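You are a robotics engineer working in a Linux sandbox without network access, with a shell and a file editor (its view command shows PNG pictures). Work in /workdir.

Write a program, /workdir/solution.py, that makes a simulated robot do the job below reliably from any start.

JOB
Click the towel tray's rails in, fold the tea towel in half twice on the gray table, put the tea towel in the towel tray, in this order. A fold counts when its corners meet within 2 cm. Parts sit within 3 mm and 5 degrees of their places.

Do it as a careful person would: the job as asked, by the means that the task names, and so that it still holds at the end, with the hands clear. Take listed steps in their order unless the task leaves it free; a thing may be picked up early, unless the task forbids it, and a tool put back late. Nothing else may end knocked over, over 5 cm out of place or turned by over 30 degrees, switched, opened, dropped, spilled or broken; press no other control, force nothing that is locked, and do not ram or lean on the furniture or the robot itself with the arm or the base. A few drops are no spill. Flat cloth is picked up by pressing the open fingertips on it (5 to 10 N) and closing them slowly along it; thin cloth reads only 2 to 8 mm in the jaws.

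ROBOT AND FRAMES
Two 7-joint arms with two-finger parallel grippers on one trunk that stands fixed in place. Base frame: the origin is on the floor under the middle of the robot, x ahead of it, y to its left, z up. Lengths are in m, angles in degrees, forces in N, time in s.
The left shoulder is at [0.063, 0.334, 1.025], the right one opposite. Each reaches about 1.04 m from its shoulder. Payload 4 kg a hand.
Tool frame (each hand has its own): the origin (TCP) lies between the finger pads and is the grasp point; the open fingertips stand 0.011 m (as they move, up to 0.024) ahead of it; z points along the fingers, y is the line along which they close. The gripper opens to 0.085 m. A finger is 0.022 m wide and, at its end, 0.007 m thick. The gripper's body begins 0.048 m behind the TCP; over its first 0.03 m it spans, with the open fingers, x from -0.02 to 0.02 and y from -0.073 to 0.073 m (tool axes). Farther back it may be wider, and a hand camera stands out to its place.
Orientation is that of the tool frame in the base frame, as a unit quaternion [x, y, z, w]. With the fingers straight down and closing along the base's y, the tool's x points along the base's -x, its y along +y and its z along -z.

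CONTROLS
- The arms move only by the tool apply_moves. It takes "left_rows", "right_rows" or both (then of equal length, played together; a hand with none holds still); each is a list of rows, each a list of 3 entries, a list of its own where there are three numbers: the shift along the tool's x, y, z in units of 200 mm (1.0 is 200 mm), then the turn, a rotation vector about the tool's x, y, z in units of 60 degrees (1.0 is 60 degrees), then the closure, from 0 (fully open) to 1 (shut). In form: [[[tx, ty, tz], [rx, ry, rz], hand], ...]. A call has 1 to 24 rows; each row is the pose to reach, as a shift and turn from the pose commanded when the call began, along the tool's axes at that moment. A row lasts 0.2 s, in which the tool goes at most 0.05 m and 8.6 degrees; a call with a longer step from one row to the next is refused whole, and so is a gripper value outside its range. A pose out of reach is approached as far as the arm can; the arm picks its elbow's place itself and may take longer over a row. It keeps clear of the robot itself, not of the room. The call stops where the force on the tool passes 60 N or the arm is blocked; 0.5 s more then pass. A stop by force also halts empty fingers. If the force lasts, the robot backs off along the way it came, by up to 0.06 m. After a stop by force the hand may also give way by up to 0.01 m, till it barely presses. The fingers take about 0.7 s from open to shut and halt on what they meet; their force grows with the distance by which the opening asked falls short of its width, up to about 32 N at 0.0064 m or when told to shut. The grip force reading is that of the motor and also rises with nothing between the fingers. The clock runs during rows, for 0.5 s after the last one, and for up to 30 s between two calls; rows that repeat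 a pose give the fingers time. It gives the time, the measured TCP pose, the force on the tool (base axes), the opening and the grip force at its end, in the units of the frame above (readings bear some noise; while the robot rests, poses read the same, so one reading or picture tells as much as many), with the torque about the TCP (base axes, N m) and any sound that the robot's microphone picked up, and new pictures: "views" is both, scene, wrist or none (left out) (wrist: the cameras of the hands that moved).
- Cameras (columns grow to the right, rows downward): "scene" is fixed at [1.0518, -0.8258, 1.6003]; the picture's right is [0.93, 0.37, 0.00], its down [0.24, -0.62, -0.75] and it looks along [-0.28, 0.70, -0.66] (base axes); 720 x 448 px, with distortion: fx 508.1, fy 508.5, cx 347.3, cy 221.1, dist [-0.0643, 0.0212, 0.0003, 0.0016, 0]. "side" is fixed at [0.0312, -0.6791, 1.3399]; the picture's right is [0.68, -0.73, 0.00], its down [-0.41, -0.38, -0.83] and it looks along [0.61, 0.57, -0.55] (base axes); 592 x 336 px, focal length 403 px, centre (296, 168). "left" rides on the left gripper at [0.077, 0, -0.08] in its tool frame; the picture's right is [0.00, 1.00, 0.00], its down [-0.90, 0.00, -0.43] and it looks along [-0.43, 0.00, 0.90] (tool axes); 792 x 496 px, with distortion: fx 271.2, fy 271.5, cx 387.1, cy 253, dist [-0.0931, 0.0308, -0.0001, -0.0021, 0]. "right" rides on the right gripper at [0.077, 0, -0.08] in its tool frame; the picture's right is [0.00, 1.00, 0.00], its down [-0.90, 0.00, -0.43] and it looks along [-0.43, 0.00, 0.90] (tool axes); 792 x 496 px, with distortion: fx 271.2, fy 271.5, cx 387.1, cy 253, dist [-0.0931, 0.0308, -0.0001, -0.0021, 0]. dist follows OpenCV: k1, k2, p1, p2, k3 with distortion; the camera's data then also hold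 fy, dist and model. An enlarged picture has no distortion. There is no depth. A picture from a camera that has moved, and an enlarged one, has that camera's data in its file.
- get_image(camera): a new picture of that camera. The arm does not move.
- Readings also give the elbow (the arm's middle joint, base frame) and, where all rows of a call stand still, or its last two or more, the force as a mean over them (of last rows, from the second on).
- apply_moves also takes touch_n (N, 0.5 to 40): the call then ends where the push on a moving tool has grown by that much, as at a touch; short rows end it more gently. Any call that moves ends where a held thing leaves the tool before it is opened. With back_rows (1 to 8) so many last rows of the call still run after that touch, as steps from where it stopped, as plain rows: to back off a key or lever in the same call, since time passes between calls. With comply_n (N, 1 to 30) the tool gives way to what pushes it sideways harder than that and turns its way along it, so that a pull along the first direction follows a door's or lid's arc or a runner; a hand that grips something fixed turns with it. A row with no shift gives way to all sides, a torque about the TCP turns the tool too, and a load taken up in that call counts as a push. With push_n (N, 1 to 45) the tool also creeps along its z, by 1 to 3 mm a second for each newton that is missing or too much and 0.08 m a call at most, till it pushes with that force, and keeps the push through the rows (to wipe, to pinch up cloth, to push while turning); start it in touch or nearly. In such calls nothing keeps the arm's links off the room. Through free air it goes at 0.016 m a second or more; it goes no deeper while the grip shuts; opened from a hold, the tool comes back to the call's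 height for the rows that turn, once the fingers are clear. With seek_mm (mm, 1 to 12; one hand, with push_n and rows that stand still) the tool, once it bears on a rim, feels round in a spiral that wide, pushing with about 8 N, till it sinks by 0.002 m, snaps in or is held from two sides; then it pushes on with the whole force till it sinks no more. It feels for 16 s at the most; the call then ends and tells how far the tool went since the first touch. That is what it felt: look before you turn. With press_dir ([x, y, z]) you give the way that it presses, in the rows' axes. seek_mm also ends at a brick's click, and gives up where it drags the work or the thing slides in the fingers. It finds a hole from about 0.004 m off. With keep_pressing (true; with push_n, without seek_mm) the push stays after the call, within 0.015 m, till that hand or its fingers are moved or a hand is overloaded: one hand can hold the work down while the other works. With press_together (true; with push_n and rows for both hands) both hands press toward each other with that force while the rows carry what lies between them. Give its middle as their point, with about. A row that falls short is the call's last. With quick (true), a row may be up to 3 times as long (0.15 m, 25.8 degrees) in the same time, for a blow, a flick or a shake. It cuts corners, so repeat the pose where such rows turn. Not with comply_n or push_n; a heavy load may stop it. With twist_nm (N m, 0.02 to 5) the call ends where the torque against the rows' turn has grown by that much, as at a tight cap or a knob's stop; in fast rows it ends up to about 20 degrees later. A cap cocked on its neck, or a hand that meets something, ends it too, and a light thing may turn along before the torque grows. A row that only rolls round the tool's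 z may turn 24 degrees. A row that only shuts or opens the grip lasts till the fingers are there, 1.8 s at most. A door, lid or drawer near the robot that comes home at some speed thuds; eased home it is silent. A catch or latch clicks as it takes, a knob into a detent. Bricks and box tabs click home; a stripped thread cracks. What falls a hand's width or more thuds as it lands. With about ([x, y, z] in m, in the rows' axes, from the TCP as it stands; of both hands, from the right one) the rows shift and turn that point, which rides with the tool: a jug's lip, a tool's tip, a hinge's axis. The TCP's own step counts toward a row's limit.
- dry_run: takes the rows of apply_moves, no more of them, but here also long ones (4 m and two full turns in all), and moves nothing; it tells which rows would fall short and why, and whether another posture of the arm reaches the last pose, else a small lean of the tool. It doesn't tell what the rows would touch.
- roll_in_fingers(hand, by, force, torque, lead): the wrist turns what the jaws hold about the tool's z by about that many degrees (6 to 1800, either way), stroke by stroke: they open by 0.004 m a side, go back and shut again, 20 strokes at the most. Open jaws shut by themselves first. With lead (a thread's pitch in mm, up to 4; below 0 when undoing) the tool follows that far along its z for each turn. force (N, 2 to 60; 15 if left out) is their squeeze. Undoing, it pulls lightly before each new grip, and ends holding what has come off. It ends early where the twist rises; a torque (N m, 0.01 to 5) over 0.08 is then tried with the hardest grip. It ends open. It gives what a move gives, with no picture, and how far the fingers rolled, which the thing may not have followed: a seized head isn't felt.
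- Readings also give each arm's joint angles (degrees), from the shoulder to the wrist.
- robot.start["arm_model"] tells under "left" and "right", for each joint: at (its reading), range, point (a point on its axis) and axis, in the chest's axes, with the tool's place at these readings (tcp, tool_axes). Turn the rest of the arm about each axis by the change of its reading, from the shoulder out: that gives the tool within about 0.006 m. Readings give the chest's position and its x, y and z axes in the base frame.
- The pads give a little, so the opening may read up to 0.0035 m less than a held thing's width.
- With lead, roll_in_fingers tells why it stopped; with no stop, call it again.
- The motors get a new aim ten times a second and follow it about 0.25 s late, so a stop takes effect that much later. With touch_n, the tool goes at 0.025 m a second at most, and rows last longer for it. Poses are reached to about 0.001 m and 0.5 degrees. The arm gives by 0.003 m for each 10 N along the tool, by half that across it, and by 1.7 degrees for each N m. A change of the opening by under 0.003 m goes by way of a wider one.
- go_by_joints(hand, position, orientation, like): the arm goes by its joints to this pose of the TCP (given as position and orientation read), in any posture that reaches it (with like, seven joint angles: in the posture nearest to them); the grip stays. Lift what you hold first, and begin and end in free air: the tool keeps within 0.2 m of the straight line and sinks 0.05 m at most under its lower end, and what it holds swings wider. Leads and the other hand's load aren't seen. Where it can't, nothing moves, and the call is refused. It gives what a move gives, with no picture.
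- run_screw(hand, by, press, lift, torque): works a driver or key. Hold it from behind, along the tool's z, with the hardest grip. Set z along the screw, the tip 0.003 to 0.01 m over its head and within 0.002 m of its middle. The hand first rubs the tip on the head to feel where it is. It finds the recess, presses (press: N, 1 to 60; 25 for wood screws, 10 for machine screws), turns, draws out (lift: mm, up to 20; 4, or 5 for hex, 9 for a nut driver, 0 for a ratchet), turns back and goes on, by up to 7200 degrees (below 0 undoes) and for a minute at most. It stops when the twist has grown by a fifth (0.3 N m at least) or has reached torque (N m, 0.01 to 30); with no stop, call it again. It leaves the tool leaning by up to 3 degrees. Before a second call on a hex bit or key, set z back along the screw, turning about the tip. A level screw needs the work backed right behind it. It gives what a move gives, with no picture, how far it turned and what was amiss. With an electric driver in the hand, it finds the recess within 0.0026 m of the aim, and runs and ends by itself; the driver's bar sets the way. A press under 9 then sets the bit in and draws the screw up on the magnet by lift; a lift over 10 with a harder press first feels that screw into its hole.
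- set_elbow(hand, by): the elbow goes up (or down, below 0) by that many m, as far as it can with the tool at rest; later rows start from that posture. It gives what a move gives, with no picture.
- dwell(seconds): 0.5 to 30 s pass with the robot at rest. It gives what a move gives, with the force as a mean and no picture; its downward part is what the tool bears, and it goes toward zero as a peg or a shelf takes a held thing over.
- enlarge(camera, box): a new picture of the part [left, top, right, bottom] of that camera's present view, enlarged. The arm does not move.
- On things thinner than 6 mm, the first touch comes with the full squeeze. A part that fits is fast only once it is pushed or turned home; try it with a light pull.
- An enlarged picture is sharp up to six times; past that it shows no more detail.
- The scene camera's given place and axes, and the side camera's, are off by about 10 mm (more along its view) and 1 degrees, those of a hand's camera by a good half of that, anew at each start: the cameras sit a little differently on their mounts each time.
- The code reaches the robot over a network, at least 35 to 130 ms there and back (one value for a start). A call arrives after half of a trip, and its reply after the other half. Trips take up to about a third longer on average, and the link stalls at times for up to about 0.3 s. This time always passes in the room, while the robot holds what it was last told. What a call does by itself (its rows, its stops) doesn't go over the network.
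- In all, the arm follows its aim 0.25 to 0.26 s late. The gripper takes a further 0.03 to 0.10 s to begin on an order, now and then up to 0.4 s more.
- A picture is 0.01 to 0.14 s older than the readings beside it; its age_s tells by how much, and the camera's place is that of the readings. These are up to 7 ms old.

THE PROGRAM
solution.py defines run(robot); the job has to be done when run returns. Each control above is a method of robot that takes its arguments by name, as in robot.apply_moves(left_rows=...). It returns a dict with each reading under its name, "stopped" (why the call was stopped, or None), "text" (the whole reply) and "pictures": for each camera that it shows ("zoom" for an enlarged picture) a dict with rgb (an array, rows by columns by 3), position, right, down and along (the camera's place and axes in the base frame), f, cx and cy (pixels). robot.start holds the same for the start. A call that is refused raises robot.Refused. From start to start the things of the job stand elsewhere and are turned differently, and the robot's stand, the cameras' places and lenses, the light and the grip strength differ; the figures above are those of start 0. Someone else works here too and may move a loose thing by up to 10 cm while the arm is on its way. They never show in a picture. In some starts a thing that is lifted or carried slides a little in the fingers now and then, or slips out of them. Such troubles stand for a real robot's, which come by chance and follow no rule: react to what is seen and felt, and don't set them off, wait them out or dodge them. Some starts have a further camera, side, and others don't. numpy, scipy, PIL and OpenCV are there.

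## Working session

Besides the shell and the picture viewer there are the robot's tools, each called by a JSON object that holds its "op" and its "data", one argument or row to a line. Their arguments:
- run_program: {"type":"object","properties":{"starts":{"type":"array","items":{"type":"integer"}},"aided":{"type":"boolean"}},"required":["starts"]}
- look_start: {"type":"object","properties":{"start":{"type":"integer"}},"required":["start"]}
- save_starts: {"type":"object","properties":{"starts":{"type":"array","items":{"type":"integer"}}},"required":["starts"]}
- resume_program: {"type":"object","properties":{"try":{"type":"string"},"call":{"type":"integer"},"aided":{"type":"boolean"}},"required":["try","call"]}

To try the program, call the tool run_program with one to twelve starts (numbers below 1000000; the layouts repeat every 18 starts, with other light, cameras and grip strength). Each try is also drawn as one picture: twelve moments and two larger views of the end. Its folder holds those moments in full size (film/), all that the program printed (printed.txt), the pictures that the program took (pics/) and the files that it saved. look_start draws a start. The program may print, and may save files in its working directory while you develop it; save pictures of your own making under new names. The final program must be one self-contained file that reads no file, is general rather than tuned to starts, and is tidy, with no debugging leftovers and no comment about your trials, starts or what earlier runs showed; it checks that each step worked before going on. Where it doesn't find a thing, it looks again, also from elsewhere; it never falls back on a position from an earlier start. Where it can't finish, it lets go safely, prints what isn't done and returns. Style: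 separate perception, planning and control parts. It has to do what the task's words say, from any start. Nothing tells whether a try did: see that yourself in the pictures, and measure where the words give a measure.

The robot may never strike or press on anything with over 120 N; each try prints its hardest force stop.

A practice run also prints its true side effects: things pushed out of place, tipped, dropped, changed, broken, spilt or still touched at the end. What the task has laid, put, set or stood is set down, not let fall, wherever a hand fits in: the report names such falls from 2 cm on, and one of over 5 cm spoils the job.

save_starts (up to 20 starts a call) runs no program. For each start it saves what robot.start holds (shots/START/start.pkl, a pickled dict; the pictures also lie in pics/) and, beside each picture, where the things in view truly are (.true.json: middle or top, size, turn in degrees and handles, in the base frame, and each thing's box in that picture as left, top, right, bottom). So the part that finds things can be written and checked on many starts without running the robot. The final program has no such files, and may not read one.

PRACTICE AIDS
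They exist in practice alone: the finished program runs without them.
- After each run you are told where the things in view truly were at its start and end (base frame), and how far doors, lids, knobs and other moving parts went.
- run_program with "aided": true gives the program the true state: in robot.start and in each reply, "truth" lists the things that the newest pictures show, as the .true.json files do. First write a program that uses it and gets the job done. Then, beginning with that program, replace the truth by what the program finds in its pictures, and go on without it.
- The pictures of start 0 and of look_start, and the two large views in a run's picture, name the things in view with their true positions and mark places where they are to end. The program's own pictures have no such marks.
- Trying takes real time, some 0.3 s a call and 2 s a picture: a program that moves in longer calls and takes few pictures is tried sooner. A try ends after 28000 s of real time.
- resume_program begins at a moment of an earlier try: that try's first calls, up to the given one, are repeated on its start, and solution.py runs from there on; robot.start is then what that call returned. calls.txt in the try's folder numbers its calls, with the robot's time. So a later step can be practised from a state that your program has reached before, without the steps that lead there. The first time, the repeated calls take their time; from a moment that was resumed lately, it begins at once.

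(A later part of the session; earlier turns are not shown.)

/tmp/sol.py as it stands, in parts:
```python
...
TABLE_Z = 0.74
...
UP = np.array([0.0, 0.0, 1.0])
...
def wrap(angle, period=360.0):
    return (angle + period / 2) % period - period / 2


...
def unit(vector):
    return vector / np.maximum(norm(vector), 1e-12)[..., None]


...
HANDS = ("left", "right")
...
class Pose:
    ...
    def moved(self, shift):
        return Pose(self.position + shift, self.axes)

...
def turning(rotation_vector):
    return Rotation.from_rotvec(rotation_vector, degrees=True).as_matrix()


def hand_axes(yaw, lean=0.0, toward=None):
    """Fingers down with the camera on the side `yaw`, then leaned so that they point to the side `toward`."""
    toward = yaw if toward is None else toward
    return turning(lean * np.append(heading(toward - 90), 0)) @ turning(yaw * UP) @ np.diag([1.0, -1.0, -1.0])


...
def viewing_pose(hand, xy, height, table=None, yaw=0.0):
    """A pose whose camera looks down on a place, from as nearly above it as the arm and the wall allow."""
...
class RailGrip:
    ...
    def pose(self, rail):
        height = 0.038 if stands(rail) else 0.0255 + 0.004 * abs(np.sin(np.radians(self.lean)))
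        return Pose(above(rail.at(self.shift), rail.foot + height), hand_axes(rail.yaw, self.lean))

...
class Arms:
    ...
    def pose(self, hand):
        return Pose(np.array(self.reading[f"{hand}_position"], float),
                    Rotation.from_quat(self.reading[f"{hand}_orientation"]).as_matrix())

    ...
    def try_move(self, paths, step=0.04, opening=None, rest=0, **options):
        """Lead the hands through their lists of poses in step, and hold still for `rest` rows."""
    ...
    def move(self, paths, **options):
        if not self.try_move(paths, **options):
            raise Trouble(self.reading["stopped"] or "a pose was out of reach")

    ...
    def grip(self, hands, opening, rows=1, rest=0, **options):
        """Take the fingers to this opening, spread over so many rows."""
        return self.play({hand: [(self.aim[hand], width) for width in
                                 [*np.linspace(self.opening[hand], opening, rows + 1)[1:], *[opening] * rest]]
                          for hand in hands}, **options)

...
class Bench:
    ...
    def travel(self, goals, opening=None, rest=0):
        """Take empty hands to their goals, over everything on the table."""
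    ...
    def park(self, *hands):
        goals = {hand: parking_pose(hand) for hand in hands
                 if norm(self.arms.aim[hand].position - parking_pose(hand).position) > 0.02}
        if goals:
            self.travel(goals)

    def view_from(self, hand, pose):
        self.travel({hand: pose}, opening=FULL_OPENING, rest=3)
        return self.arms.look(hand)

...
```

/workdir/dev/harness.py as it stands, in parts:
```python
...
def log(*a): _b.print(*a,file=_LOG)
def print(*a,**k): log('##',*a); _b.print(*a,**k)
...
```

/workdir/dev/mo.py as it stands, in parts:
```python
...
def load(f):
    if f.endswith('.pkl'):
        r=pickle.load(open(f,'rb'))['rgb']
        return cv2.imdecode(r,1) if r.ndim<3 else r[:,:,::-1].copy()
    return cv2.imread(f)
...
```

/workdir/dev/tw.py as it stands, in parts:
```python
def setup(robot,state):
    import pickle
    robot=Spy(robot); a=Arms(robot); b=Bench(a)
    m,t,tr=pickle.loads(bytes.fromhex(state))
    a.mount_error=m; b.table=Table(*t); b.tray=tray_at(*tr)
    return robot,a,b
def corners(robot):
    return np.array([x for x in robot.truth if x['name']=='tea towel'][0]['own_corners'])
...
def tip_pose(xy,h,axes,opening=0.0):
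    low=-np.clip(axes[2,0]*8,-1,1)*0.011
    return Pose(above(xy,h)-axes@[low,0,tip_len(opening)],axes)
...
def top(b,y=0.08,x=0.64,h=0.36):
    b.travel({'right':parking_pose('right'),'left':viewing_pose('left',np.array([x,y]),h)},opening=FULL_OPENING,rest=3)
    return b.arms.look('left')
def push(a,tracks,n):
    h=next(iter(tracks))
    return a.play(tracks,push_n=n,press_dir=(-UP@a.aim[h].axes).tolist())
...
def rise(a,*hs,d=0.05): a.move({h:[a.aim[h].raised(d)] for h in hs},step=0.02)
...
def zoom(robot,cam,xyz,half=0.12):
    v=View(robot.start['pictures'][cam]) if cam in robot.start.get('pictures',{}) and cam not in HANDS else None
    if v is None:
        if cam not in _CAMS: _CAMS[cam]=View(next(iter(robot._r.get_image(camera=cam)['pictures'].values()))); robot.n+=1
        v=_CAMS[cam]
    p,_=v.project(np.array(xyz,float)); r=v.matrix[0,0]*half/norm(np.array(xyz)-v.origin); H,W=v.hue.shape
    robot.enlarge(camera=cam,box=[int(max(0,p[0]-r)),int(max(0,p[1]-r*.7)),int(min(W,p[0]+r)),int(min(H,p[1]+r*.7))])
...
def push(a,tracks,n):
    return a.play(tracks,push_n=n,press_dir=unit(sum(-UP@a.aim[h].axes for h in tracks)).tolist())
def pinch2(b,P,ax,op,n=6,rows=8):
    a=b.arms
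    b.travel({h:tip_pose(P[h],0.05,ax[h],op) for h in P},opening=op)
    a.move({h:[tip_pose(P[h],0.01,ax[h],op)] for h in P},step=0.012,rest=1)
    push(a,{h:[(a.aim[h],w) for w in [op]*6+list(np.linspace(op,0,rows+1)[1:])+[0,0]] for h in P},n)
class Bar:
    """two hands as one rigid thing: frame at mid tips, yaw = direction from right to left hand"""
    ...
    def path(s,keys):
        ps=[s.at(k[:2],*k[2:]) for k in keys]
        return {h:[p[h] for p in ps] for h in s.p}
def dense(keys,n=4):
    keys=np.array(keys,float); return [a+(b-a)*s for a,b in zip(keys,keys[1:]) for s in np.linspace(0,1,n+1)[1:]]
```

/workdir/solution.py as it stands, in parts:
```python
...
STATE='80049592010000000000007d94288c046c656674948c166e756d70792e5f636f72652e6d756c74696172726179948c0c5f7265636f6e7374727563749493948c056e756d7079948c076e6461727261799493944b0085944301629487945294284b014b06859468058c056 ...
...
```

{"op": "resume_program", "data": {
  "try": "019_start0",
  "call": 309,
  "aided": true
}}

```text
start 0: the program ran to its end; ended at 678 s after 18 calls; force stops 0; side effects: none; picture: runs/020_start0/film.png
truly, at the start (base frame, m): long rail middle [0.654, 0.44, 0.757], turned 83.0 degrees; long rail middle [0.771, 0.302, 0.757], turned -82.0 degrees; short rail middle [0.769, 0.366, 0.757], turned 4.0 degrees; short rail middle [0.687, -0.14, 0.757], turned 24.0 degrees; tea towel middle [0.777, 0.104, 0.758], its own corners [[0.686, 0.204, 0.741], [0.706, 0.049, 0.741], [0.901, 0.025, 0.742], [0.873, 0.233, 0.742]], 23% lying open; gray table top [0.845, 0.025, 0.74], turned -90.0 degrees; towel tray top [0.71, -0.35, 0.749], turned -90.0 degrees; door lever middle [0.339, 0.622, 1.021], turned to -0.0 degrees (shut 0.0, open 40.0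)
truly, at the end (base frame, m): long rail middle [0.709, -0.227, 0.766], turned -91.0 degrees; long rail middle [0.706, -0.477, 0.766], turned -91.0 degrees; short rail middle [0.857, -0.354, 0.766], turned 89.0 degrees; short rail middle [0.557, -0.35, 0.766], turned 89.0 degrees; tea towel middle [0.695, -0.36, 0.755], its own corners [[0.824, -0.421, 0.75], [0.807, -0.422, 0.753], [0.818, -0.419, 0.752], [0.796, -0.437, 0.752]], 24% lying open; gray table top [0.845, 0.025, 0.74], turned -90.0 degrees; towel tray top [0.707, -0.352, 0.749], turned -91.0 degrees; towel tray middle [0.707, -0.352, 0.747], turned -91.0 degrees; door lever middle [0.339, 0.622, 1.021], turned to -0.0 degrees (shut 0.0, open 40.0)
truly, parts that move: door lever turns from 0 (shut) to 40 (open) degrees: -0 at the start, -0 to -0 on the way, -0 at the end
```

```bash
cd /workdir && rm v/m.png; ./show 020_start0 3 480; ./lg 020_start0 "push\|towel\|lean\|stop\|^n" 170
```

```text
4 t=655/121 {'push_n': 8} R [0.5686,0.1481,0.7686] F[-0.5,-1.2,9.2] g0.0078 
6 enlarge scene towel [[0.752,0.062,0.741],[0.754,0.062,0.745],[0.759,0.061,0.743],[0.759,0.07,0.742]] open 0.23 top 0.774 
10 enlarge side towel [[0.843,-0.422,0.776],[0.884,-0.413,0.807],[0.882,-0.42,0.793],[0.857,-0.429,0.808]] open 0.07 top 1.026 
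11 enlarge scene towel [[0.843,-0.422,0.776],[0.883,-0.413,0.807],[0.879,-0.42,0.793],[0.853,-0.428,0.808]] open 0.07 top 1.026 
17 get_image right towel [[0.824,-0.421,0.75],[0.807,-0.422,0.753],[0.818,-0.419,0.752],[0.796,-0.437,0.752]] open 0.24 top 0.778 
```

View /workdir/v/m.png

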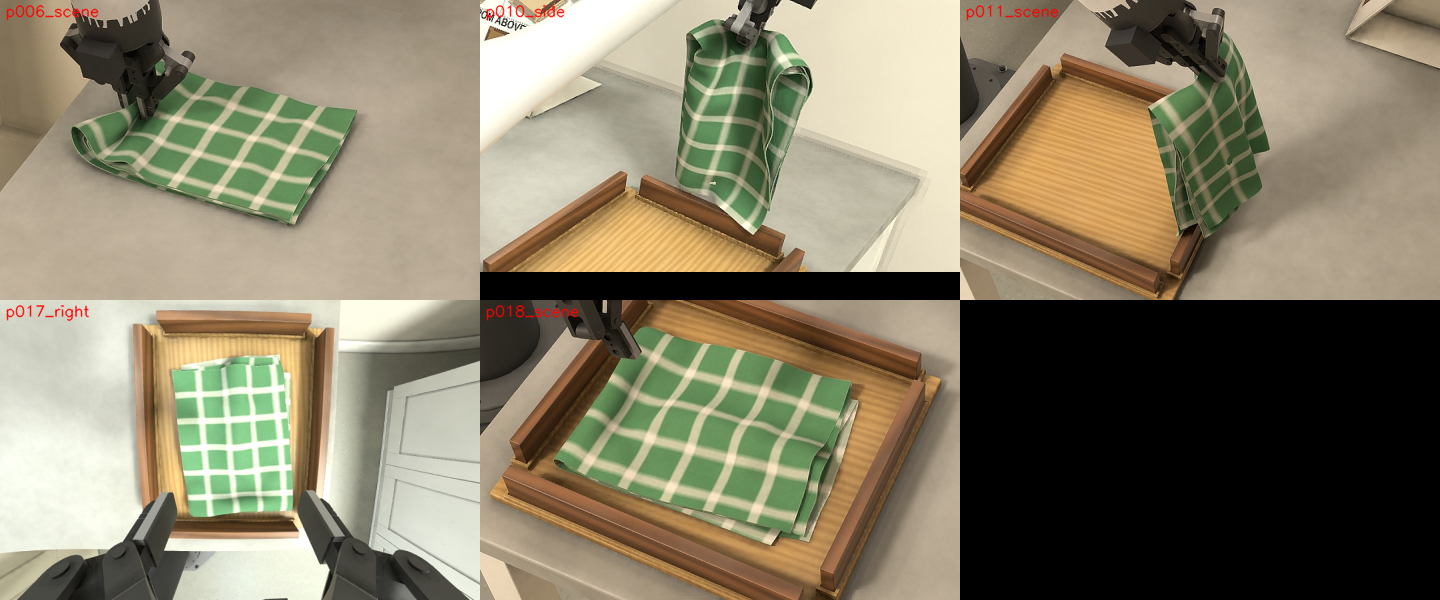

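```bash
cd /workdir && ./mkt 010_start0 <<'E'
def run(robot):
    robot,a,b=setup(robot,STATE)
    b.park('left')
    pinch2(b,{'right':np.array([0.675,0.141])},{'right':hand_axes(0,16)},0.07,n=8)
    zoom(robot,'scene',[0.68,0.15,0.74],0.2)
    B=Bar(a,['right'],90); t=b.tray.xy+[0.015,0]
    a.move(B.path(dense([[*B.mid[:2],0,90,0],[0.65,0.1,0.17,90,0],[*t,0.17,90,0]],2)),step=0.022,rest=2)
    zoom(robot,'side',[*t,0.84],0.2); zoom(robot,'scene',[*t,0.84],0.2)
    a.move(B.path([[*t,0.025,90,0]]),step=0.015)
    zoom(robot,'scene',[*t,0.74],0.2)
    push(a,{'right':[(a.aim['right'],w) for w in [0]*6+list(np.linspace(0,0.07,8))]},2)
    rise(a,'right')
    b.view_from('right',viewing_pose('right',t,0.27))
    zoom(robot,'scene',[*t,0.74],0.2)
E
```

```text
(no output)
```

{"op": "resume_program", "data": {
  "try": "019_start0",
  "call": 309,
  "aided": true
}}

```text
start 0: the program ran to its end; ended at 676 s after 18 calls; force stops 0; side effects: none; picture: runs/021_start0/film.png
truly, at the start (base frame, m): long rail middle [0.654, 0.44, 0.757], turned 83.0 degrees; long rail middle [0.771, 0.302, 0.757], turned -82.0 degrees; short rail middle [0.769, 0.366, 0.757], turned 4.0 degrees; short rail middle [0.687, -0.14, 0.757], turned 24.0 degrees; tea towel middle [0.777, 0.104, 0.758], its own corners [[0.686, 0.204, 0.741], [0.706, 0.049, 0.741], [0.901, 0.025, 0.742], [0.873, 0.233, 0.742]], 23% lying open; gray table top [0.845, 0.025, 0.74], turned -90.0 degrees; towel tray top [0.71, -0.35, 0.749], turned -90.0 degrees; door lever middle [0.339, 0.622, 1.021], turned to -0.0 degrees (shut 0.0, open 40.0)
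truly, at the end (base frame, m): long rail middle [0.709, -0.227, 0.766], turned -91.0 degrees; long rail middle [0.706, -0.477, 0.766], turned -91.0 degrees; short rail middle [0.857, -0.354, 0.766], turned 89.0 degrees; short rail middle [0.557, -0.35, 0.766], turned 89.0 degrees; tea towel middle [0.701, -0.352, 0.764], its own corners [[0.797, -0.361, 0.75], [0.798, -0.434, 0.75], [0.804, -0.396, 0.75], [0.797, -0.389, 0.75]], 19% lying open; gray table top [0.845, 0.025, 0.74], turned -90.0 degrees; towel tray top [0.707, -0.352, 0.749], turned -91.0 degrees; towel tray middle [0.707, -0.352, 0.747], turned -91.0 degrees; door lever middle [0.339, 0.622, 1.021], turned to -0.0 degrees (shut 0.0, open 40.0)
truly, parts that move: door lever turns from 0 (shut) to 40 (open) degrees: -0 at the start, -0 to -0 on the way, -0 at the end
```

```bash
cd /workdir && rm v/m.png; ./show 021_start0 3 420; ./lg 021_start0 "push\|towel\|lean\|stop\|^n" 170
```

```text
4 t=656/32 {'push_n': 8} R [0.6844,0.1432,0.7691] F[-1.6,1.0,8.0] g0.0079 
6 enlarge scene towel [[0.776,0.098,0.741],[0.781,0.1,0.745],[0.783,0.101,0.743],[0.781,0.109,0.743]] open 0.19 top 0.795 
10 enlarge side towel [[0.785,-0.385,0.851],[0.792,-0.409,0.875],[0.789,-0.406,0.867],[0.785,-0.397,0.864]] open 0.1 top 0.94 
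11 enlarge scene towel [[0.787,-0.382,0.852],[0.794,-0.406,0.875],[0.792,-0.404,0.867],[0.787,-0.395,0.864]] open 0.1 top 0.94 
13 enlarge scene towel [[0.798,-0.362,0.751],[0.798,-0.413,0.759],[0.8,-0.4,0.751],[0.795,-0.39,0.752]] open 0.16 top 0.804 
14 t=672/81 {'push_n': 2} R [0.7104,-0.3541,0.7777] F[-0.3,0.3,0.2] g0.0709 
17 get_image right towel [[0.797,-0.361,0.75],[0.798,-0.434,0.75],[0.804,-0.396,0.75],[0.797,-0.389,0.75]] open 0.19 top 0.795 
```

View /workdir/v/m.png

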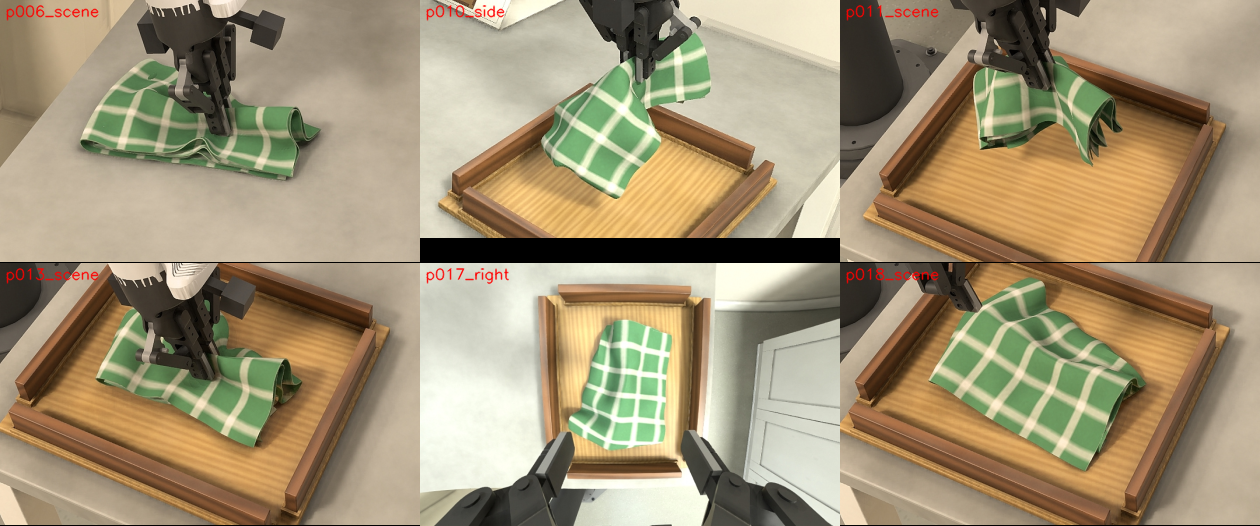

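```bash
cd /workdir && ./mkt 010_start0 <<'E'
def run(robot):
    robot,a,b=setup(robot,STATE)
    b.park('left')
    ax={'left':hand_axes(90,-18),'right':hand_axes(90,18)}
    pinch2(b,{'right':np.array([0.562,0.062]),'left':np.array([0.565,0.22])},ax,0.05,n=8)
    zoom(robot,'scene',[0.6,0.15,0.74],0.15)
    B=Bar(a)
    a.move(B.path(dense([[*B.mid[:2],0,B.yaw,0],[0.65,0.14,0.2,90,0],[0.6,0.14,0.26,90,0],[0.52,0.14,0.245,90,0]],2)),step=0.022,rest=3)
    zoom(robot,'scene',[0.52,0.14,0.86],0.22)
    a.move(B.path(dense([[0.52,0.14,0.245,90,0],[0.57,0.14,0.2,90,0],[0.77,0.14,0.012,90,-10]],3)),step=0.015)
    a.grip(HANDS,0.025,rows=4); rise(a,*HANDS)
    b.park('right'); top(b); c=corners(robot)[:,:2].mean(0); b.park('left')
    pinch2(b,{'right':c+[0.034,0.004],'left':c+[0.034,0.16]},ax,0.05,n=8)
    zoom(robot,'scene',[0.6,0.15,0.74],0.15)
    B=Bar(a)
    a.move(B.path(dense([[*B.mid[:2],0,B.yaw,0],[0.72,0.14,0.22,90,-25],[0.83,0.14,0.22,90,-35]],3)),step=0.022,rest=2)
    zoom(robot,'scene',[0.83,0.14,0.86],0.22)
    a.move(B.path(dense([[0.83,0.14,0.22,90,-35],[0.78,0.14,0.17,90,-35],[0.58,0.14,0.02,90,0],[0.585,0.14,0.008,90,0]],3)),step=0.015)
    push(a,{h:[(a.aim[h],w) for w in [0]*4+list(np.linspace(0,0.05,8))] for h in HANDS},2)
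    rise(a,*HANDS); b.park('right'); top(b)
    zoom(robot,'side',[0.6,0.15,0.74],0.15)
E
```

```text
(no output)
```

{"op": "resume_program", "data": {
  "try": "019_start0",
  "call": 309,
  "aided": true
}}

```text
start 0: the program ran to its end; ended at 730 s after 31 calls; force stops 0; side effects: none; picture: runs/022_start0/film.png
truly, at the start (base frame, m): long rail middle [0.654, 0.44, 0.757], turned 83.0 degrees; long rail middle [0.771, 0.302, 0.757], turned -82.0 degrees; short rail middle [0.769, 0.366, 0.757], turned 4.0 degrees; short rail middle [0.687, -0.14, 0.757], turned 24.0 degrees; tea towel middle [0.777, 0.104, 0.758], its own corners [[0.686, 0.204, 0.741], [0.706, 0.049, 0.741], [0.901, 0.025, 0.742], [0.873, 0.233, 0.742]], 23% lying open; gray table top [0.845, 0.025, 0.74], turned -90.0 degrees; towel tray top [0.71, -0.35, 0.749], turned -90.0 degrees; door lever middle [0.339, 0.622, 1.021], turned to -0.0 degrees (shut 0.0, open 40.0)
truly, at the end (base frame, m): long rail middle [0.709, -0.227, 0.766], turned -91.0 degrees; long rail middle [0.706, -0.477, 0.766], turned -91.0 degrees; short rail middle [0.857, -0.354, 0.766], turned 89.0 degrees; short rail middle [0.557, -0.35, 0.766], turned 89.0 degrees; tea towel middle [0.671, 0.125, 0.749], its own corners [[0.539, 0.07, 0.742], [0.679, 0.035, 0.741], [0.573, 0.051, 0.746], [0.592, 0.074, 0.741]], 26% lying open; gray table top [0.845, 0.025, 0.74], turned -90.0 degrees; towel tray top [0.707, -0.352, 0.749], turned -91.0 degrees; towel tray middle [0.707, -0.352, 0.747], turned -91.0 degrees
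truly, parts that move: door lever turns from 0 (shut) to 40 (open) degrees: -0 at the start, -0 to -0 on the way, -0 at the end
```

```bash
cd /workdir && rm v/m.png; ./show 022_start0 4 380; ./lg 022_start0 "push\|towel\|lean\|stop\|^n" 170
```

```text
4 t=656/37 {'push_n': 8} L [0.5661,0.2114,0.7684] F[-0.3,-1.6,10.2] g0.0082 | R [0.5642,0.0678,0.7681] F[0.0,-0.7,8.6] g0.0058 
6 enlarge scene towel [[0.755,0.062,0.741],[0.759,0.059,0.744],[0.762,0.06,0.742],[0.761,0.069,0.742]] open 0.22 top 0.774 
8 enlarge scene towel [[0.506,0.1,0.76],[0.535,0.062,0.794],[0.517,0.078,0.775],[0.511,0.092,0.772]] open 0.05 top 1.008 
15 get_image left towel [[0.546,0.095,0.744],[0.599,0.056,0.743],[0.577,0.069,0.744],[0.562,0.087,0.741]] open 0.28 top 0.766 
19 t=704/138 {'push_n': 8} L [0.6038,0.2302,0.7683] F[-1.7,-1.5,8.9] g0.0067 | R [0.6035,0.0884,0.7694] F[-0.1,-1.3,8.0] g0.0112 
20 enlarge scene towel [[0.57,0.093,0.744],[0.597,0.069,0.747],[0.598,0.078,0.743],[0.586,0.089,0.741]] open 0.23 top 0.769 
22 enlarge scene towel [[0.825,0.077,0.921],[0.734,0.043,0.741],[0.83,0.054,0.946],[0.833,0.071,0.933]] open 0.12 top 0.969 
25 t=719/193 {'push_n': 2} L [0.5844,0.2108,0.7651] F[-0.1,-0.1,1.0] g0.0499 | R [0.5841,0.0663,0.7663] F[-1.0,0.0,0.7] g0.0505 
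29 get_image left towel [[0.539,0.07,0.742],[0.679,0.035,0.741],[0.573,0.051,0.746],[0.592,0.074,0.741]] open 0.26 top 0.769 
```

View /workdir/v/m.png

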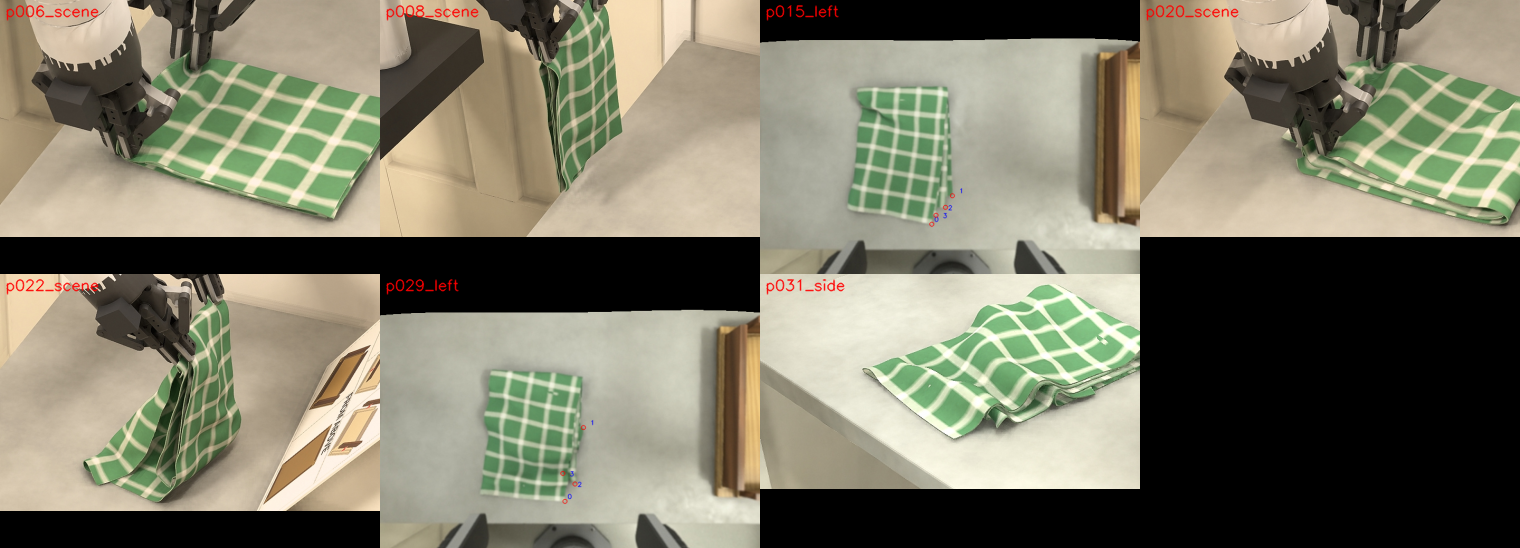

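```bash
cd /workdir && cat >> dev/tw.py <<'E'
def edge_axes(h,roll,lam):
    s=1 if h=='left' else -1
    return turning(np.array([0,-roll,0.]))@hand_axes(-90*s,lam)
def edge_pose(h,p,roll,lam):
    ax=edge_axes(h,roll,lam); return Pose(np.array(p)-ax@[0,0,0.013],ax)
def bar_path(keys,half,lam):
    return {h:[edge_pose(h,[k[0],k[1]+s*half,TABLE_Z+k[2]],k[3],lam) for k in keys] for h,s in (('left',1),('right',-1))}
E
./mkt 010_start0 <<'E'
def run(robot):
    robot,a,b=setup(robot,STATE)
    b.park('left')
    d=np.array([-0.079,-0.12]); L=np.array([0.60,0.21]); R=np.array([0.60,0.072])
    ax={'left':hand_axes(-90,35),'right':hand_axes(90,35)}; P={'left':L,'right':R}
    b.travel({h:tip_pose(P[h],0.05,ax[h]) for h in P},opening=0.0)
    a.move({h:[tip_pose(P[h],0.012,ax[h])] for h in P},step=0.012)
    push(a,{h:[(a.aim[h].moved(np.append(d,0)*s),0) for s in [0]*6+list(np.linspace(0,1,14))] for h in P},4)
    rise(a,*HANDS); b.park('right'); top(b,y=0.02,x=0.6,h=0.3); b.park('left')
    log('n',robot.n)
    y=0.021; lam=45
    a.move(bar_path([[0.5,y,0.15,20]],0.12,lam),opening=0.05)
    a.move(bar_path([[0.44,y,0.05,60],[0.455,y,0.006,65]],0.11,lam))
    a.move(bar_path([[0.478,y,0.006,65]],0.068,lam),step=0.01,touch_n=5)
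    zoom(robot,'scene',[0.48,y,0.74],0.15)
    a.grip(HANDS,0.0,rows=6)
    zoom(robot,'scene',[0.48,y,0.74],0.15)
    a.move(bar_path(dense([[0.478,y,0.006,65],[0.58,y,0.13,30],[0.72,y,0.25,15],[0.83,y,0.25,20]],2),0.068,lam),step=0.022,rest=3)
    zoom(robot,'scene',[0.83,y,0.86],0.22)
    a.move(bar_path(dense([[0.83,y,0.25,20],[0.78,y,0.21,20],[0.57,y,0.022,10]],3),0.068,lam),step=0.015)
    a.grip(HANDS,0.025,rows=4); rise(a,*HANDS)
    b.park('right'); top(b)
E
```

```text
(no output)
```

{"op": "resume_program", "data": {
  "try": "019_start0",
  "call": 309,
  "aided": true
}}

```text
start 0: the program crashed; ended at 671 s after 11 calls; force stops 0; side effects: none; picture: runs/023_start0/film.png
truly, at the start (base frame, m): long rail middle [0.654, 0.44, 0.757], turned 83.0 degrees; long rail middle [0.771, 0.302, 0.757], turned -82.0 degrees; short rail middle [0.769, 0.366, 0.757], turned 4.0 degrees; short rail middle [0.687, -0.14, 0.757], turned 24.0 degrees; tea towel middle [0.777, 0.104, 0.758], its own corners [[0.686, 0.204, 0.741], [0.706, 0.049, 0.741], [0.901, 0.025, 0.742], [0.873, 0.233, 0.742]], 23% lying open; gray table top [0.845, 0.025, 0.74], turned -90.0 degrees; towel tray top [0.71, -0.35, 0.749], turned -90.0 degrees; door lever middle [0.339, 0.622, 1.021], turned to -0.0 degrees (shut 0.0, open 40.0)
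truly, at the end (base frame, m): long rail middle [0.709, -0.227, 0.766], turned -91.0 degrees; long rail middle [0.706, -0.477, 0.766], turned -91.0 degrees; short rail middle [0.857, -0.354, 0.766], turned 89.0 degrees; short rail middle [0.557, -0.35, 0.766], turned 89.0 degrees; tea towel middle [0.583, 0.021, 0.743], its own corners [[0.689, -0.06, 0.741], [0.695, -0.061, 0.744], [0.697, -0.061, 0.742], [0.696, -0.052, 0.742]], 26% lying open; gray table top [0.845, 0.025, 0.74], turned -90.0 degrees; towel tray top [0.707, -0.352, 0.749], turned -91.0 degrees; towel tray middle [0.707, -0.352, 0.747], turned -91.0 degrees
truly, parts that move: door lever turns from 0 (shut) to 40 (open) degrees: -0 at the start, -0 to -0 on the way, -0 at the end
Traceback (most recent call last):
  File "solution.py", line 1169, in run
    a.move(bar_path([[0.44,y,0.05,60],[0.455,y,0.006,65]],0.11,lam))
    ~~~~~~^^^^^^^^^^^^^^^^^^^^^^^^^^^^^^^^^^^^^^^^^^^^^^^^^^^^^^^^^^
  File "solution.py", line 681, in move
    raise Trouble(self.reading["stopped"] or "a pose was out of reach")
<run_path>.Trouble: stopped in row 1 (left hand): the arm was blocked (upper arm on something outside); the commanded pose is now the measured one
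```

```bash
cd /workdir && rm v/m.png; ./show 023_start0 3 420; ./lg 023_start0 "push\|towel\|lean\|stop\|^n\|reach" 270
```

```text
4 t=650/20 {'push_n': 4} L [0.5199,0.0946,0.768] F[-0.6,0.8,3.1] g0.0 | R [0.522,-0.0522,0.7702] F[0.0,0.4,4.4] g0.0001 
8 get_image left towel [[0.689,-0.06,0.741],[0.695,-0.061,0.744],[0.697,-0.061,0.742],[0.696,-0.052,0.742]] open 0.26 top 0.755 
n 9
11 t=671/34  L [0.4944,0.1423,0.9047] F[0.3,-0.8,-0.1] g0.0502 | R [0.4964,-0.11,0.8971] F[0.4,-0.2,-0.7] g0.0505 ['the left upper arm leant on something,up to 80 N','hardest press of base,trunk or arm so far: 79 N','stopped in row 1 (left hand): the arm was blocked (up
```

View /workdir/v/m.png

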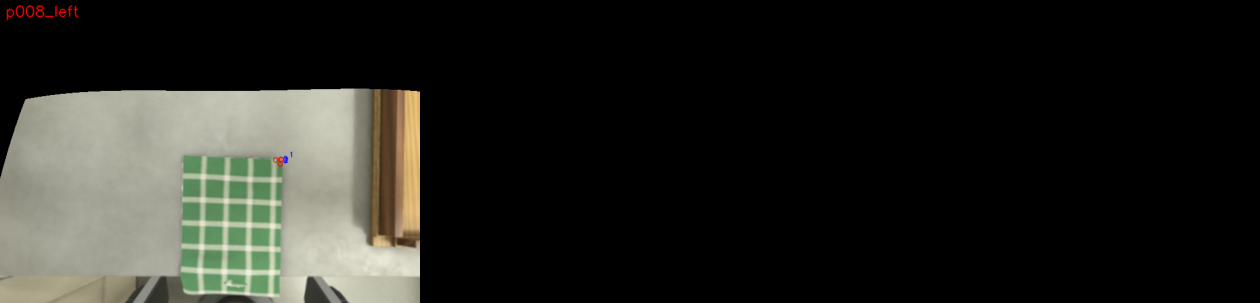

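```bash
cd /workdir && cat > /tmp/fk.py <<'E'
import sys; sys.path.insert(0,'/workdir/dev')
from lib import *
import re
S=pickle.load(open('/workdir/shots/0/start.pkl','rb'))
def fk(h,q):
    m=S['arm_model'][h]; P=np.array(m['point']+[m['tcp']]); A=np.array(m['axis']+m['tool_axes'])
    for i in range(7):
        R=turning(unit(A[i])*(q[i]-m['at'][i])); P[i+1:]=P[i]+(P[i+1:]-P[i])@R.T; A[i+1:]=A[i+1:]@R.T
    return P+[0,0,1.025],A
def swiv(P):
    s,e,w=P[1],P[3],P[5]; n=unit(w-s); up=unit(UP-n*n[2]); left=np.cross(up,n)
    return np.degrees(np.arctan2((e-s)@left,(e-s)@up))
if __name__=='__main__':
  for r in sys.argv[2:]:
    for l in open(f'/workdir/runs/{r}/log.txt'):
        for k,p,j in re.findall(r'([LR]) (\[[^]]*\]) F\S+ g\S+ J(\[[^]]*\])',l):
            if k==sys.argv[1]:
                P,A=fk({'L':'left','R':'right'}[k],eval(j)); print(r[:3],l.split()[0],np.round(eval(p),2),j,'elb',P[3].round(2),'wr',P[5].round(2),int(swiv(P)))
E
python /tmp/fk.py L 017_start0 019_start0 023_start0 | awk 'NR%2==0 || NR>20'; grep -v "^[0-9]* *apply_moves\|get_image" runs/023_start0/calls.txt | head -5 | cut -c1-300
```

```text
017 2 [0.7  0.31 0.77] [-5,62,-17,56,16,63,78] elb [0.43 0.37 1.22] wr [0.71 0.31 1.09] 16
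017 6 [0.51 0.31 0.93] [-11,28,-21,94,11,59,74] elb [0.25 0.37 1.4 ] wr [0.51 0.3  1.24] 11
017 12 [0.69 0.31 0.77] [-5,60,-16,62,17,59,76] elb [0.42 0.37 1.24] wr [0.69 0.31 1.08] 14
017 15 [0.69 0.31 0.82] [-5,56,-17,60,16,65,77] elb [0.41 0.37 1.26] wr [0.69 0.3  1.14] 15
019 1 [0.69 0.09 0.81] [21,63,2,44,-2,71,-21] elb [0.41 0.2  1.22] wr [0.69 0.09 1.12] 0
019 3 [0.69 0.09 0.77] [21,65,2,47,-2,66,-21] elb [0.42 0.2  1.2 ] wr [0.69 0.1  1.08] 0
019 5 [0.82 0.22 0.99] [26,45,32,63,-25,42,-86] elb [0.33 0.2  1.32] wr [0.64 0.21 1.25] -22
019 7 [0.57 0.22 0.77] [29,44,23,102,-29,28,-79] elb [0.32 0.19 1.33] wr [0.52 0.21 1.08] -15
019 9 [0.57 0.22 0.82] [31,39,27,100,-25,36,-82] elb [0.29 0.2  1.35] wr [0.52 0.22 1.13] -16
023 1 [0.52 0.33 1.05] [14,5,16,106,-3,44,3] elb [0.1  0.33 1.44] wr [0.39 0.33 1.33] -1
023 2 [0.6  0.21 0.81] [-14,51,-13,84,-30,52,116] elb [0.38 0.41 1.29] wr [0.6  0.39 1.08] 11
023 3 [0.6  0.21 0.78] [-14,55,-14,85,-31,49,118] elb [0.39 0.42 1.27] wr [0.6  0.39 1.04] 12
023 4 [0.52 0.09 0.77] [-7,52,-22,102,-37,29,117] elb [0.39 0.38 1.29] wr [0.52 0.27 1.02] 18
023 5 [0.52 0.09 0.82] [-6,46,-21,101,-35,34,112] elb [0.36 0.37 1.32] wr [0.53 0.27 1.07] 15
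023 7 [0.55 0.02 0.94] [63,36,42,86,-19,49,-19] elb [0.18 0.11 1.36] wr [0.46 0.02 1.24] -24
023 9 [0.52 0.33 1.05] [46,5,51,107,-8,44,8] elb [0.09 0.31 1.44] wr [0.39 0.33 1.34] -5
023 10 [0.5  0.15 0.9 ] [-7,31,-1,121,-77,47,170] elb [0.27 0.36 1.39] wr [0.42 0.37 1.11] 1
023 11 [0.49 0.14 0.9 ] [-41,44,-55,120,-36,16,134] elb [0.27 0.53 1.33] wr [0.42 0.35 1.11] 36
1 7.9 s go_by_joints
2 15.8 s go_by_joints
3 17.7 s apply_moves
5 20.3 s apply_moves
7 23.0 s apply_moves
```

```bash
cd /workdir && cat >> /tmp/fk.py <<'E'
def ik(h,pose,sw=0,q0=(0,30,0,100,0,40,0)):
    def res(q):
        P,A=fk(h,q); return np.r_[(P[7]-pose.position)*300,Rotation.from_matrix(A[7:]@pose.axes).as_rotvec(degrees=True),swiv(P)-sw]
    s=least_squares(res,np.array(q0,float)); P,_=fk(h,s.x); return np.round(wrap(s.x)),round(s.cost,1),P[3].round(2),P[5].round(2)
E
python - <<'E'
import sys; sys.path.insert(0,'/tmp')
from fk import *
exec(open('/workdir/dev/tw.py').read())
for y in (0.02,-0.06):
  for th,lam in ((60,0),(60,20),(60,35),(50,20),(70,35),(65,45)):
    print(y,th,lam,*ik('right',edge_pose('right',[0.47,y,0.746],th,lam),q0=(30,50,0,110,60,40,-130)))
E
```

```text
0.02 60 0 [ 70.  62.   1. 118. 110.  59. -90.] 0.0 [0.19 0.02 1.22] [0.19 0.02 0.91]
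0.02 60 20 [  59.   66.    2.  133.  149.   77. -114.] 0.0 [ 0.26 -0.    1.19] [ 0.21 -0.09  0.9 ]
0.02 60 35 [  44.   73.    2.  137.  177.   96. -112.] 0.0 [ 0.35 -0.06  1.15] [ 0.24 -0.16  0.88]
0.02 50 20 [  54.   58.    2.  133.  156.   62. -113.] 0.0 [ 0.27 -0.04  1.25] [ 0.24 -0.09  0.94]
0.02 70 35 [  47.   81.    2.  135.  170.  109. -109.] 0.0 [ 0.35 -0.03  1.09] [ 0.22 -0.16  0.84]
0.02 65 45 [  32.   79.    2.  135. -164.  106. -100.] 0.0 [ 0.41 -0.11  1.1 ] [ 0.26 -0.21  0.84]
-0.06 60 0 [  65.   64.    1.  131.  122.   66. -105.] 0.0 [0.22 0.01 1.21] [ 0.19 -0.06  0.91]
-0.06 60 20 [  49.   72.    2.  143.  159.   94. -117.] 0.0 [ 0.33 -0.03  1.15] [ 0.21 -0.17  0.9 ]
-0.06 60 35 [  27.   78.    2.  144. -167.  108. -101.] 0.0 [ 0.43 -0.15  1.11] [ 0.24 -0.24  0.88]
-0.06 50 20 [  43.   61.    2.  143.  167.   76. -115.] 0.0 [ 0.33 -0.08  1.23] [ 0.24 -0.17  0.94]
-0.06 70 35 [  29.   88.    2.  142. -171.  123.  -97.] 0.0 [ 0.43 -0.13  1.04] [ 0.22 -0.24  0.84]
-0.06 65 45 [  13.   83.    2.  139. -144.  108.  -86.] 0.0 [ 0.47 -0.24  1.08] [ 0.26 -0.29  0.84]
```

```bash
cd /workdir && ./mkt 010_start0 <<'E'
def run(robot):
    robot,a,b=setup(robot,STATE)
    y=0.015; t=b.tray.xy
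    def go(keys,**k): return a.try_move({'right':bar_path(keys,0,0)['right']},**k)
    b.travel({'right':edge_pose('right',[0.52,y,0.86],15,0)},opening=0.05)
    go([[0.45,y,0.05,55],[0.455,y,0.006,62]])
    go([[0.478,y,0.006,62]],step=0.01,touch_n=5)
    zoom(robot,'scene',[0.48,y,0.74],0.15)
    a.grip(['right'],0.0,rows=6)
    zoom(robot,'scene',[0.48,y,0.74],0.15)
    go(dense([[0.478,y,0.006,62],[0.58,y,0.13,30],[0.72,y,0.26,15],[0.8,-0.1,0.29,30],[t[0]+0.18,t[1],0.29,35],[t[0]+0.18,t[1],0.25,35]],2),step=0.022,rest=3)
    zoom(robot,'scene',[0.87,t[1],0.86],0.22)
    go(dense([[t[0]+0.18,t[1],0.25,35],[t[0]+0.09,t[1],0.18,30],[t[0]-0.1,t[1],0.032,10]],3),step=0.015)
    a.grip(['right'],0.025,rows=4); rise(a,'right')
    b.view_from('right',viewing_pose('right',t,0.27))
    zoom(robot,'scene',[*t,0.74],0.2)
E
```

```text
(no output)
```

{"op": "resume_program", "data": {
  "try": "023_start0",
  "call": 318,
  "aided": true
}}

```text
start 0: the program ran to its end; ended at 700 s after 17 calls; force stops 0; side effects: none; picture: runs/024_start0/film.png
truly, at the start (base frame, m): long rail middle [0.654, 0.44, 0.757], turned 83.0 degrees; long rail middle [0.771, 0.302, 0.757], turned -82.0 degrees; short rail middle [0.769, 0.366, 0.757], turned 4.0 degrees; short rail middle [0.687, -0.14, 0.757], turned 24.0 degrees; tea towel middle [0.777, 0.104, 0.758], its own corners [[0.686, 0.204, 0.741], [0.706, 0.049, 0.741], [0.901, 0.025, 0.742], [0.873, 0.233, 0.742]], 23% lying open; gray table top [0.845, 0.025, 0.74], turned -90.0 degrees; towel tray top [0.71, -0.35, 0.749], turned -90.0 degrees; door lever middle [0.339, 0.622, 1.021], turned to -0.0 degrees (shut 0.0, open 40.0)
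truly, at the end (base frame, m): long rail middle [0.709, -0.227, 0.766], turned -91.0 degrees; long rail middle [0.706, -0.477, 0.766], turned -91.0 degrees; short rail middle [0.857, -0.354, 0.766], turned 89.0 degrees; short rail middle [0.557, -0.35, 0.766], turned 89.0 degrees; tea towel middle [0.699, -0.349, 0.753], its own corners [[0.806, -0.437, 0.75], [0.81, -0.429, 0.754], [0.817, -0.428, 0.753], [0.81, -0.427, 0.751]], 26% lying open; gray table top [0.845, 0.025, 0.74], turned -90.0 degrees; towel tray top [0.707, -0.352, 0.749], turned -91.0 degrees; towel tray middle [0.707, -0.352, 0.747], turned -91.0 degrees; door lever middle [0.339, 0.622, 1.021], turned to -0.0 degrees (shut 0.0, open 40.0)
truly, parts that move: door lever turns from 0 (shut) to 40 (open) degrees: -0 at the start, -0 to -0 on the way, -0 at the end
```

```bash
cd /workdir && rm v/m.png; ./show 024_start0 3 420; ./lg 024_start0 "push\|towel\|lean\|stop\|^n\|reach" 270; python /tmp/fk.py R 024_start0 | head -7
```

```text
5 enlarge scene towel [[0.689,-0.06,0.741],[0.695,-0.061,0.744],[0.697,-0.061,0.742],[0.696,-0.052,0.742]] open 0.26 top 0.755 
7 enlarge scene towel [[0.689,-0.06,0.741],[0.694,-0.061,0.744],[0.697,-0.061,0.742],[0.696,-0.052,0.742]] open 0.26 top 0.757 
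10 enlarge scene towel [[0.865,-0.421,0.77],[0.899,-0.421,0.777],[0.891,-0.42,0.764],[0.89,-0.418,0.767]] open 0.07 top 1.004 
16 get_image right towel [[0.806,-0.437,0.75],[0.81,-0.429,0.754],[0.817,-0.428,0.753],[0.81,-0.427,0.751]] open 0.26 top 0.772 
024 1 [0.52 0.02 0.87] [22,43,-34,87,44,52,15] elb [ 0.33 -0.23  1.34] wr [0.44 0.01 1.17] -23
024 2 [0.44 0.02 0.75] [68,63,-5,118,109,67,-90] elb [0.21 0.02 1.22] wr [0.17 0.02 0.9 ] -5
024 3 [0.47 0.02 0.75] [65,63,-4,116,111,65,-88] elb [0.22 0.01 1.22] wr [0.2  0.02 0.9 ] -4
024 6 [0.47 0.02 0.75] [65,63,-4,116,111,65,-89] elb [0.22 0.01 1.22] wr [0.2  0.02 0.9 ] -4
024 8 [ 0.77 -0.07  1.04] [13,53,-37,37,44,73,52] elb [ 0.39 -0.26  1.28] wr [ 0.64 -0.08  1.31] -33
024 9 [ 0.88 -0.35  1.  ] [-14,56,-41,43,41,54,74] elb [ 0.39 -0.42  1.26] wr [ 0.7  -0.35  1.26] -36
024 11 [ 0.63 -0.35  0.81] [-24,48,-36,92,44,39,57] elb [ 0.34 -0.46  1.31] wr [ 0.56 -0.35  1.12] -27
```

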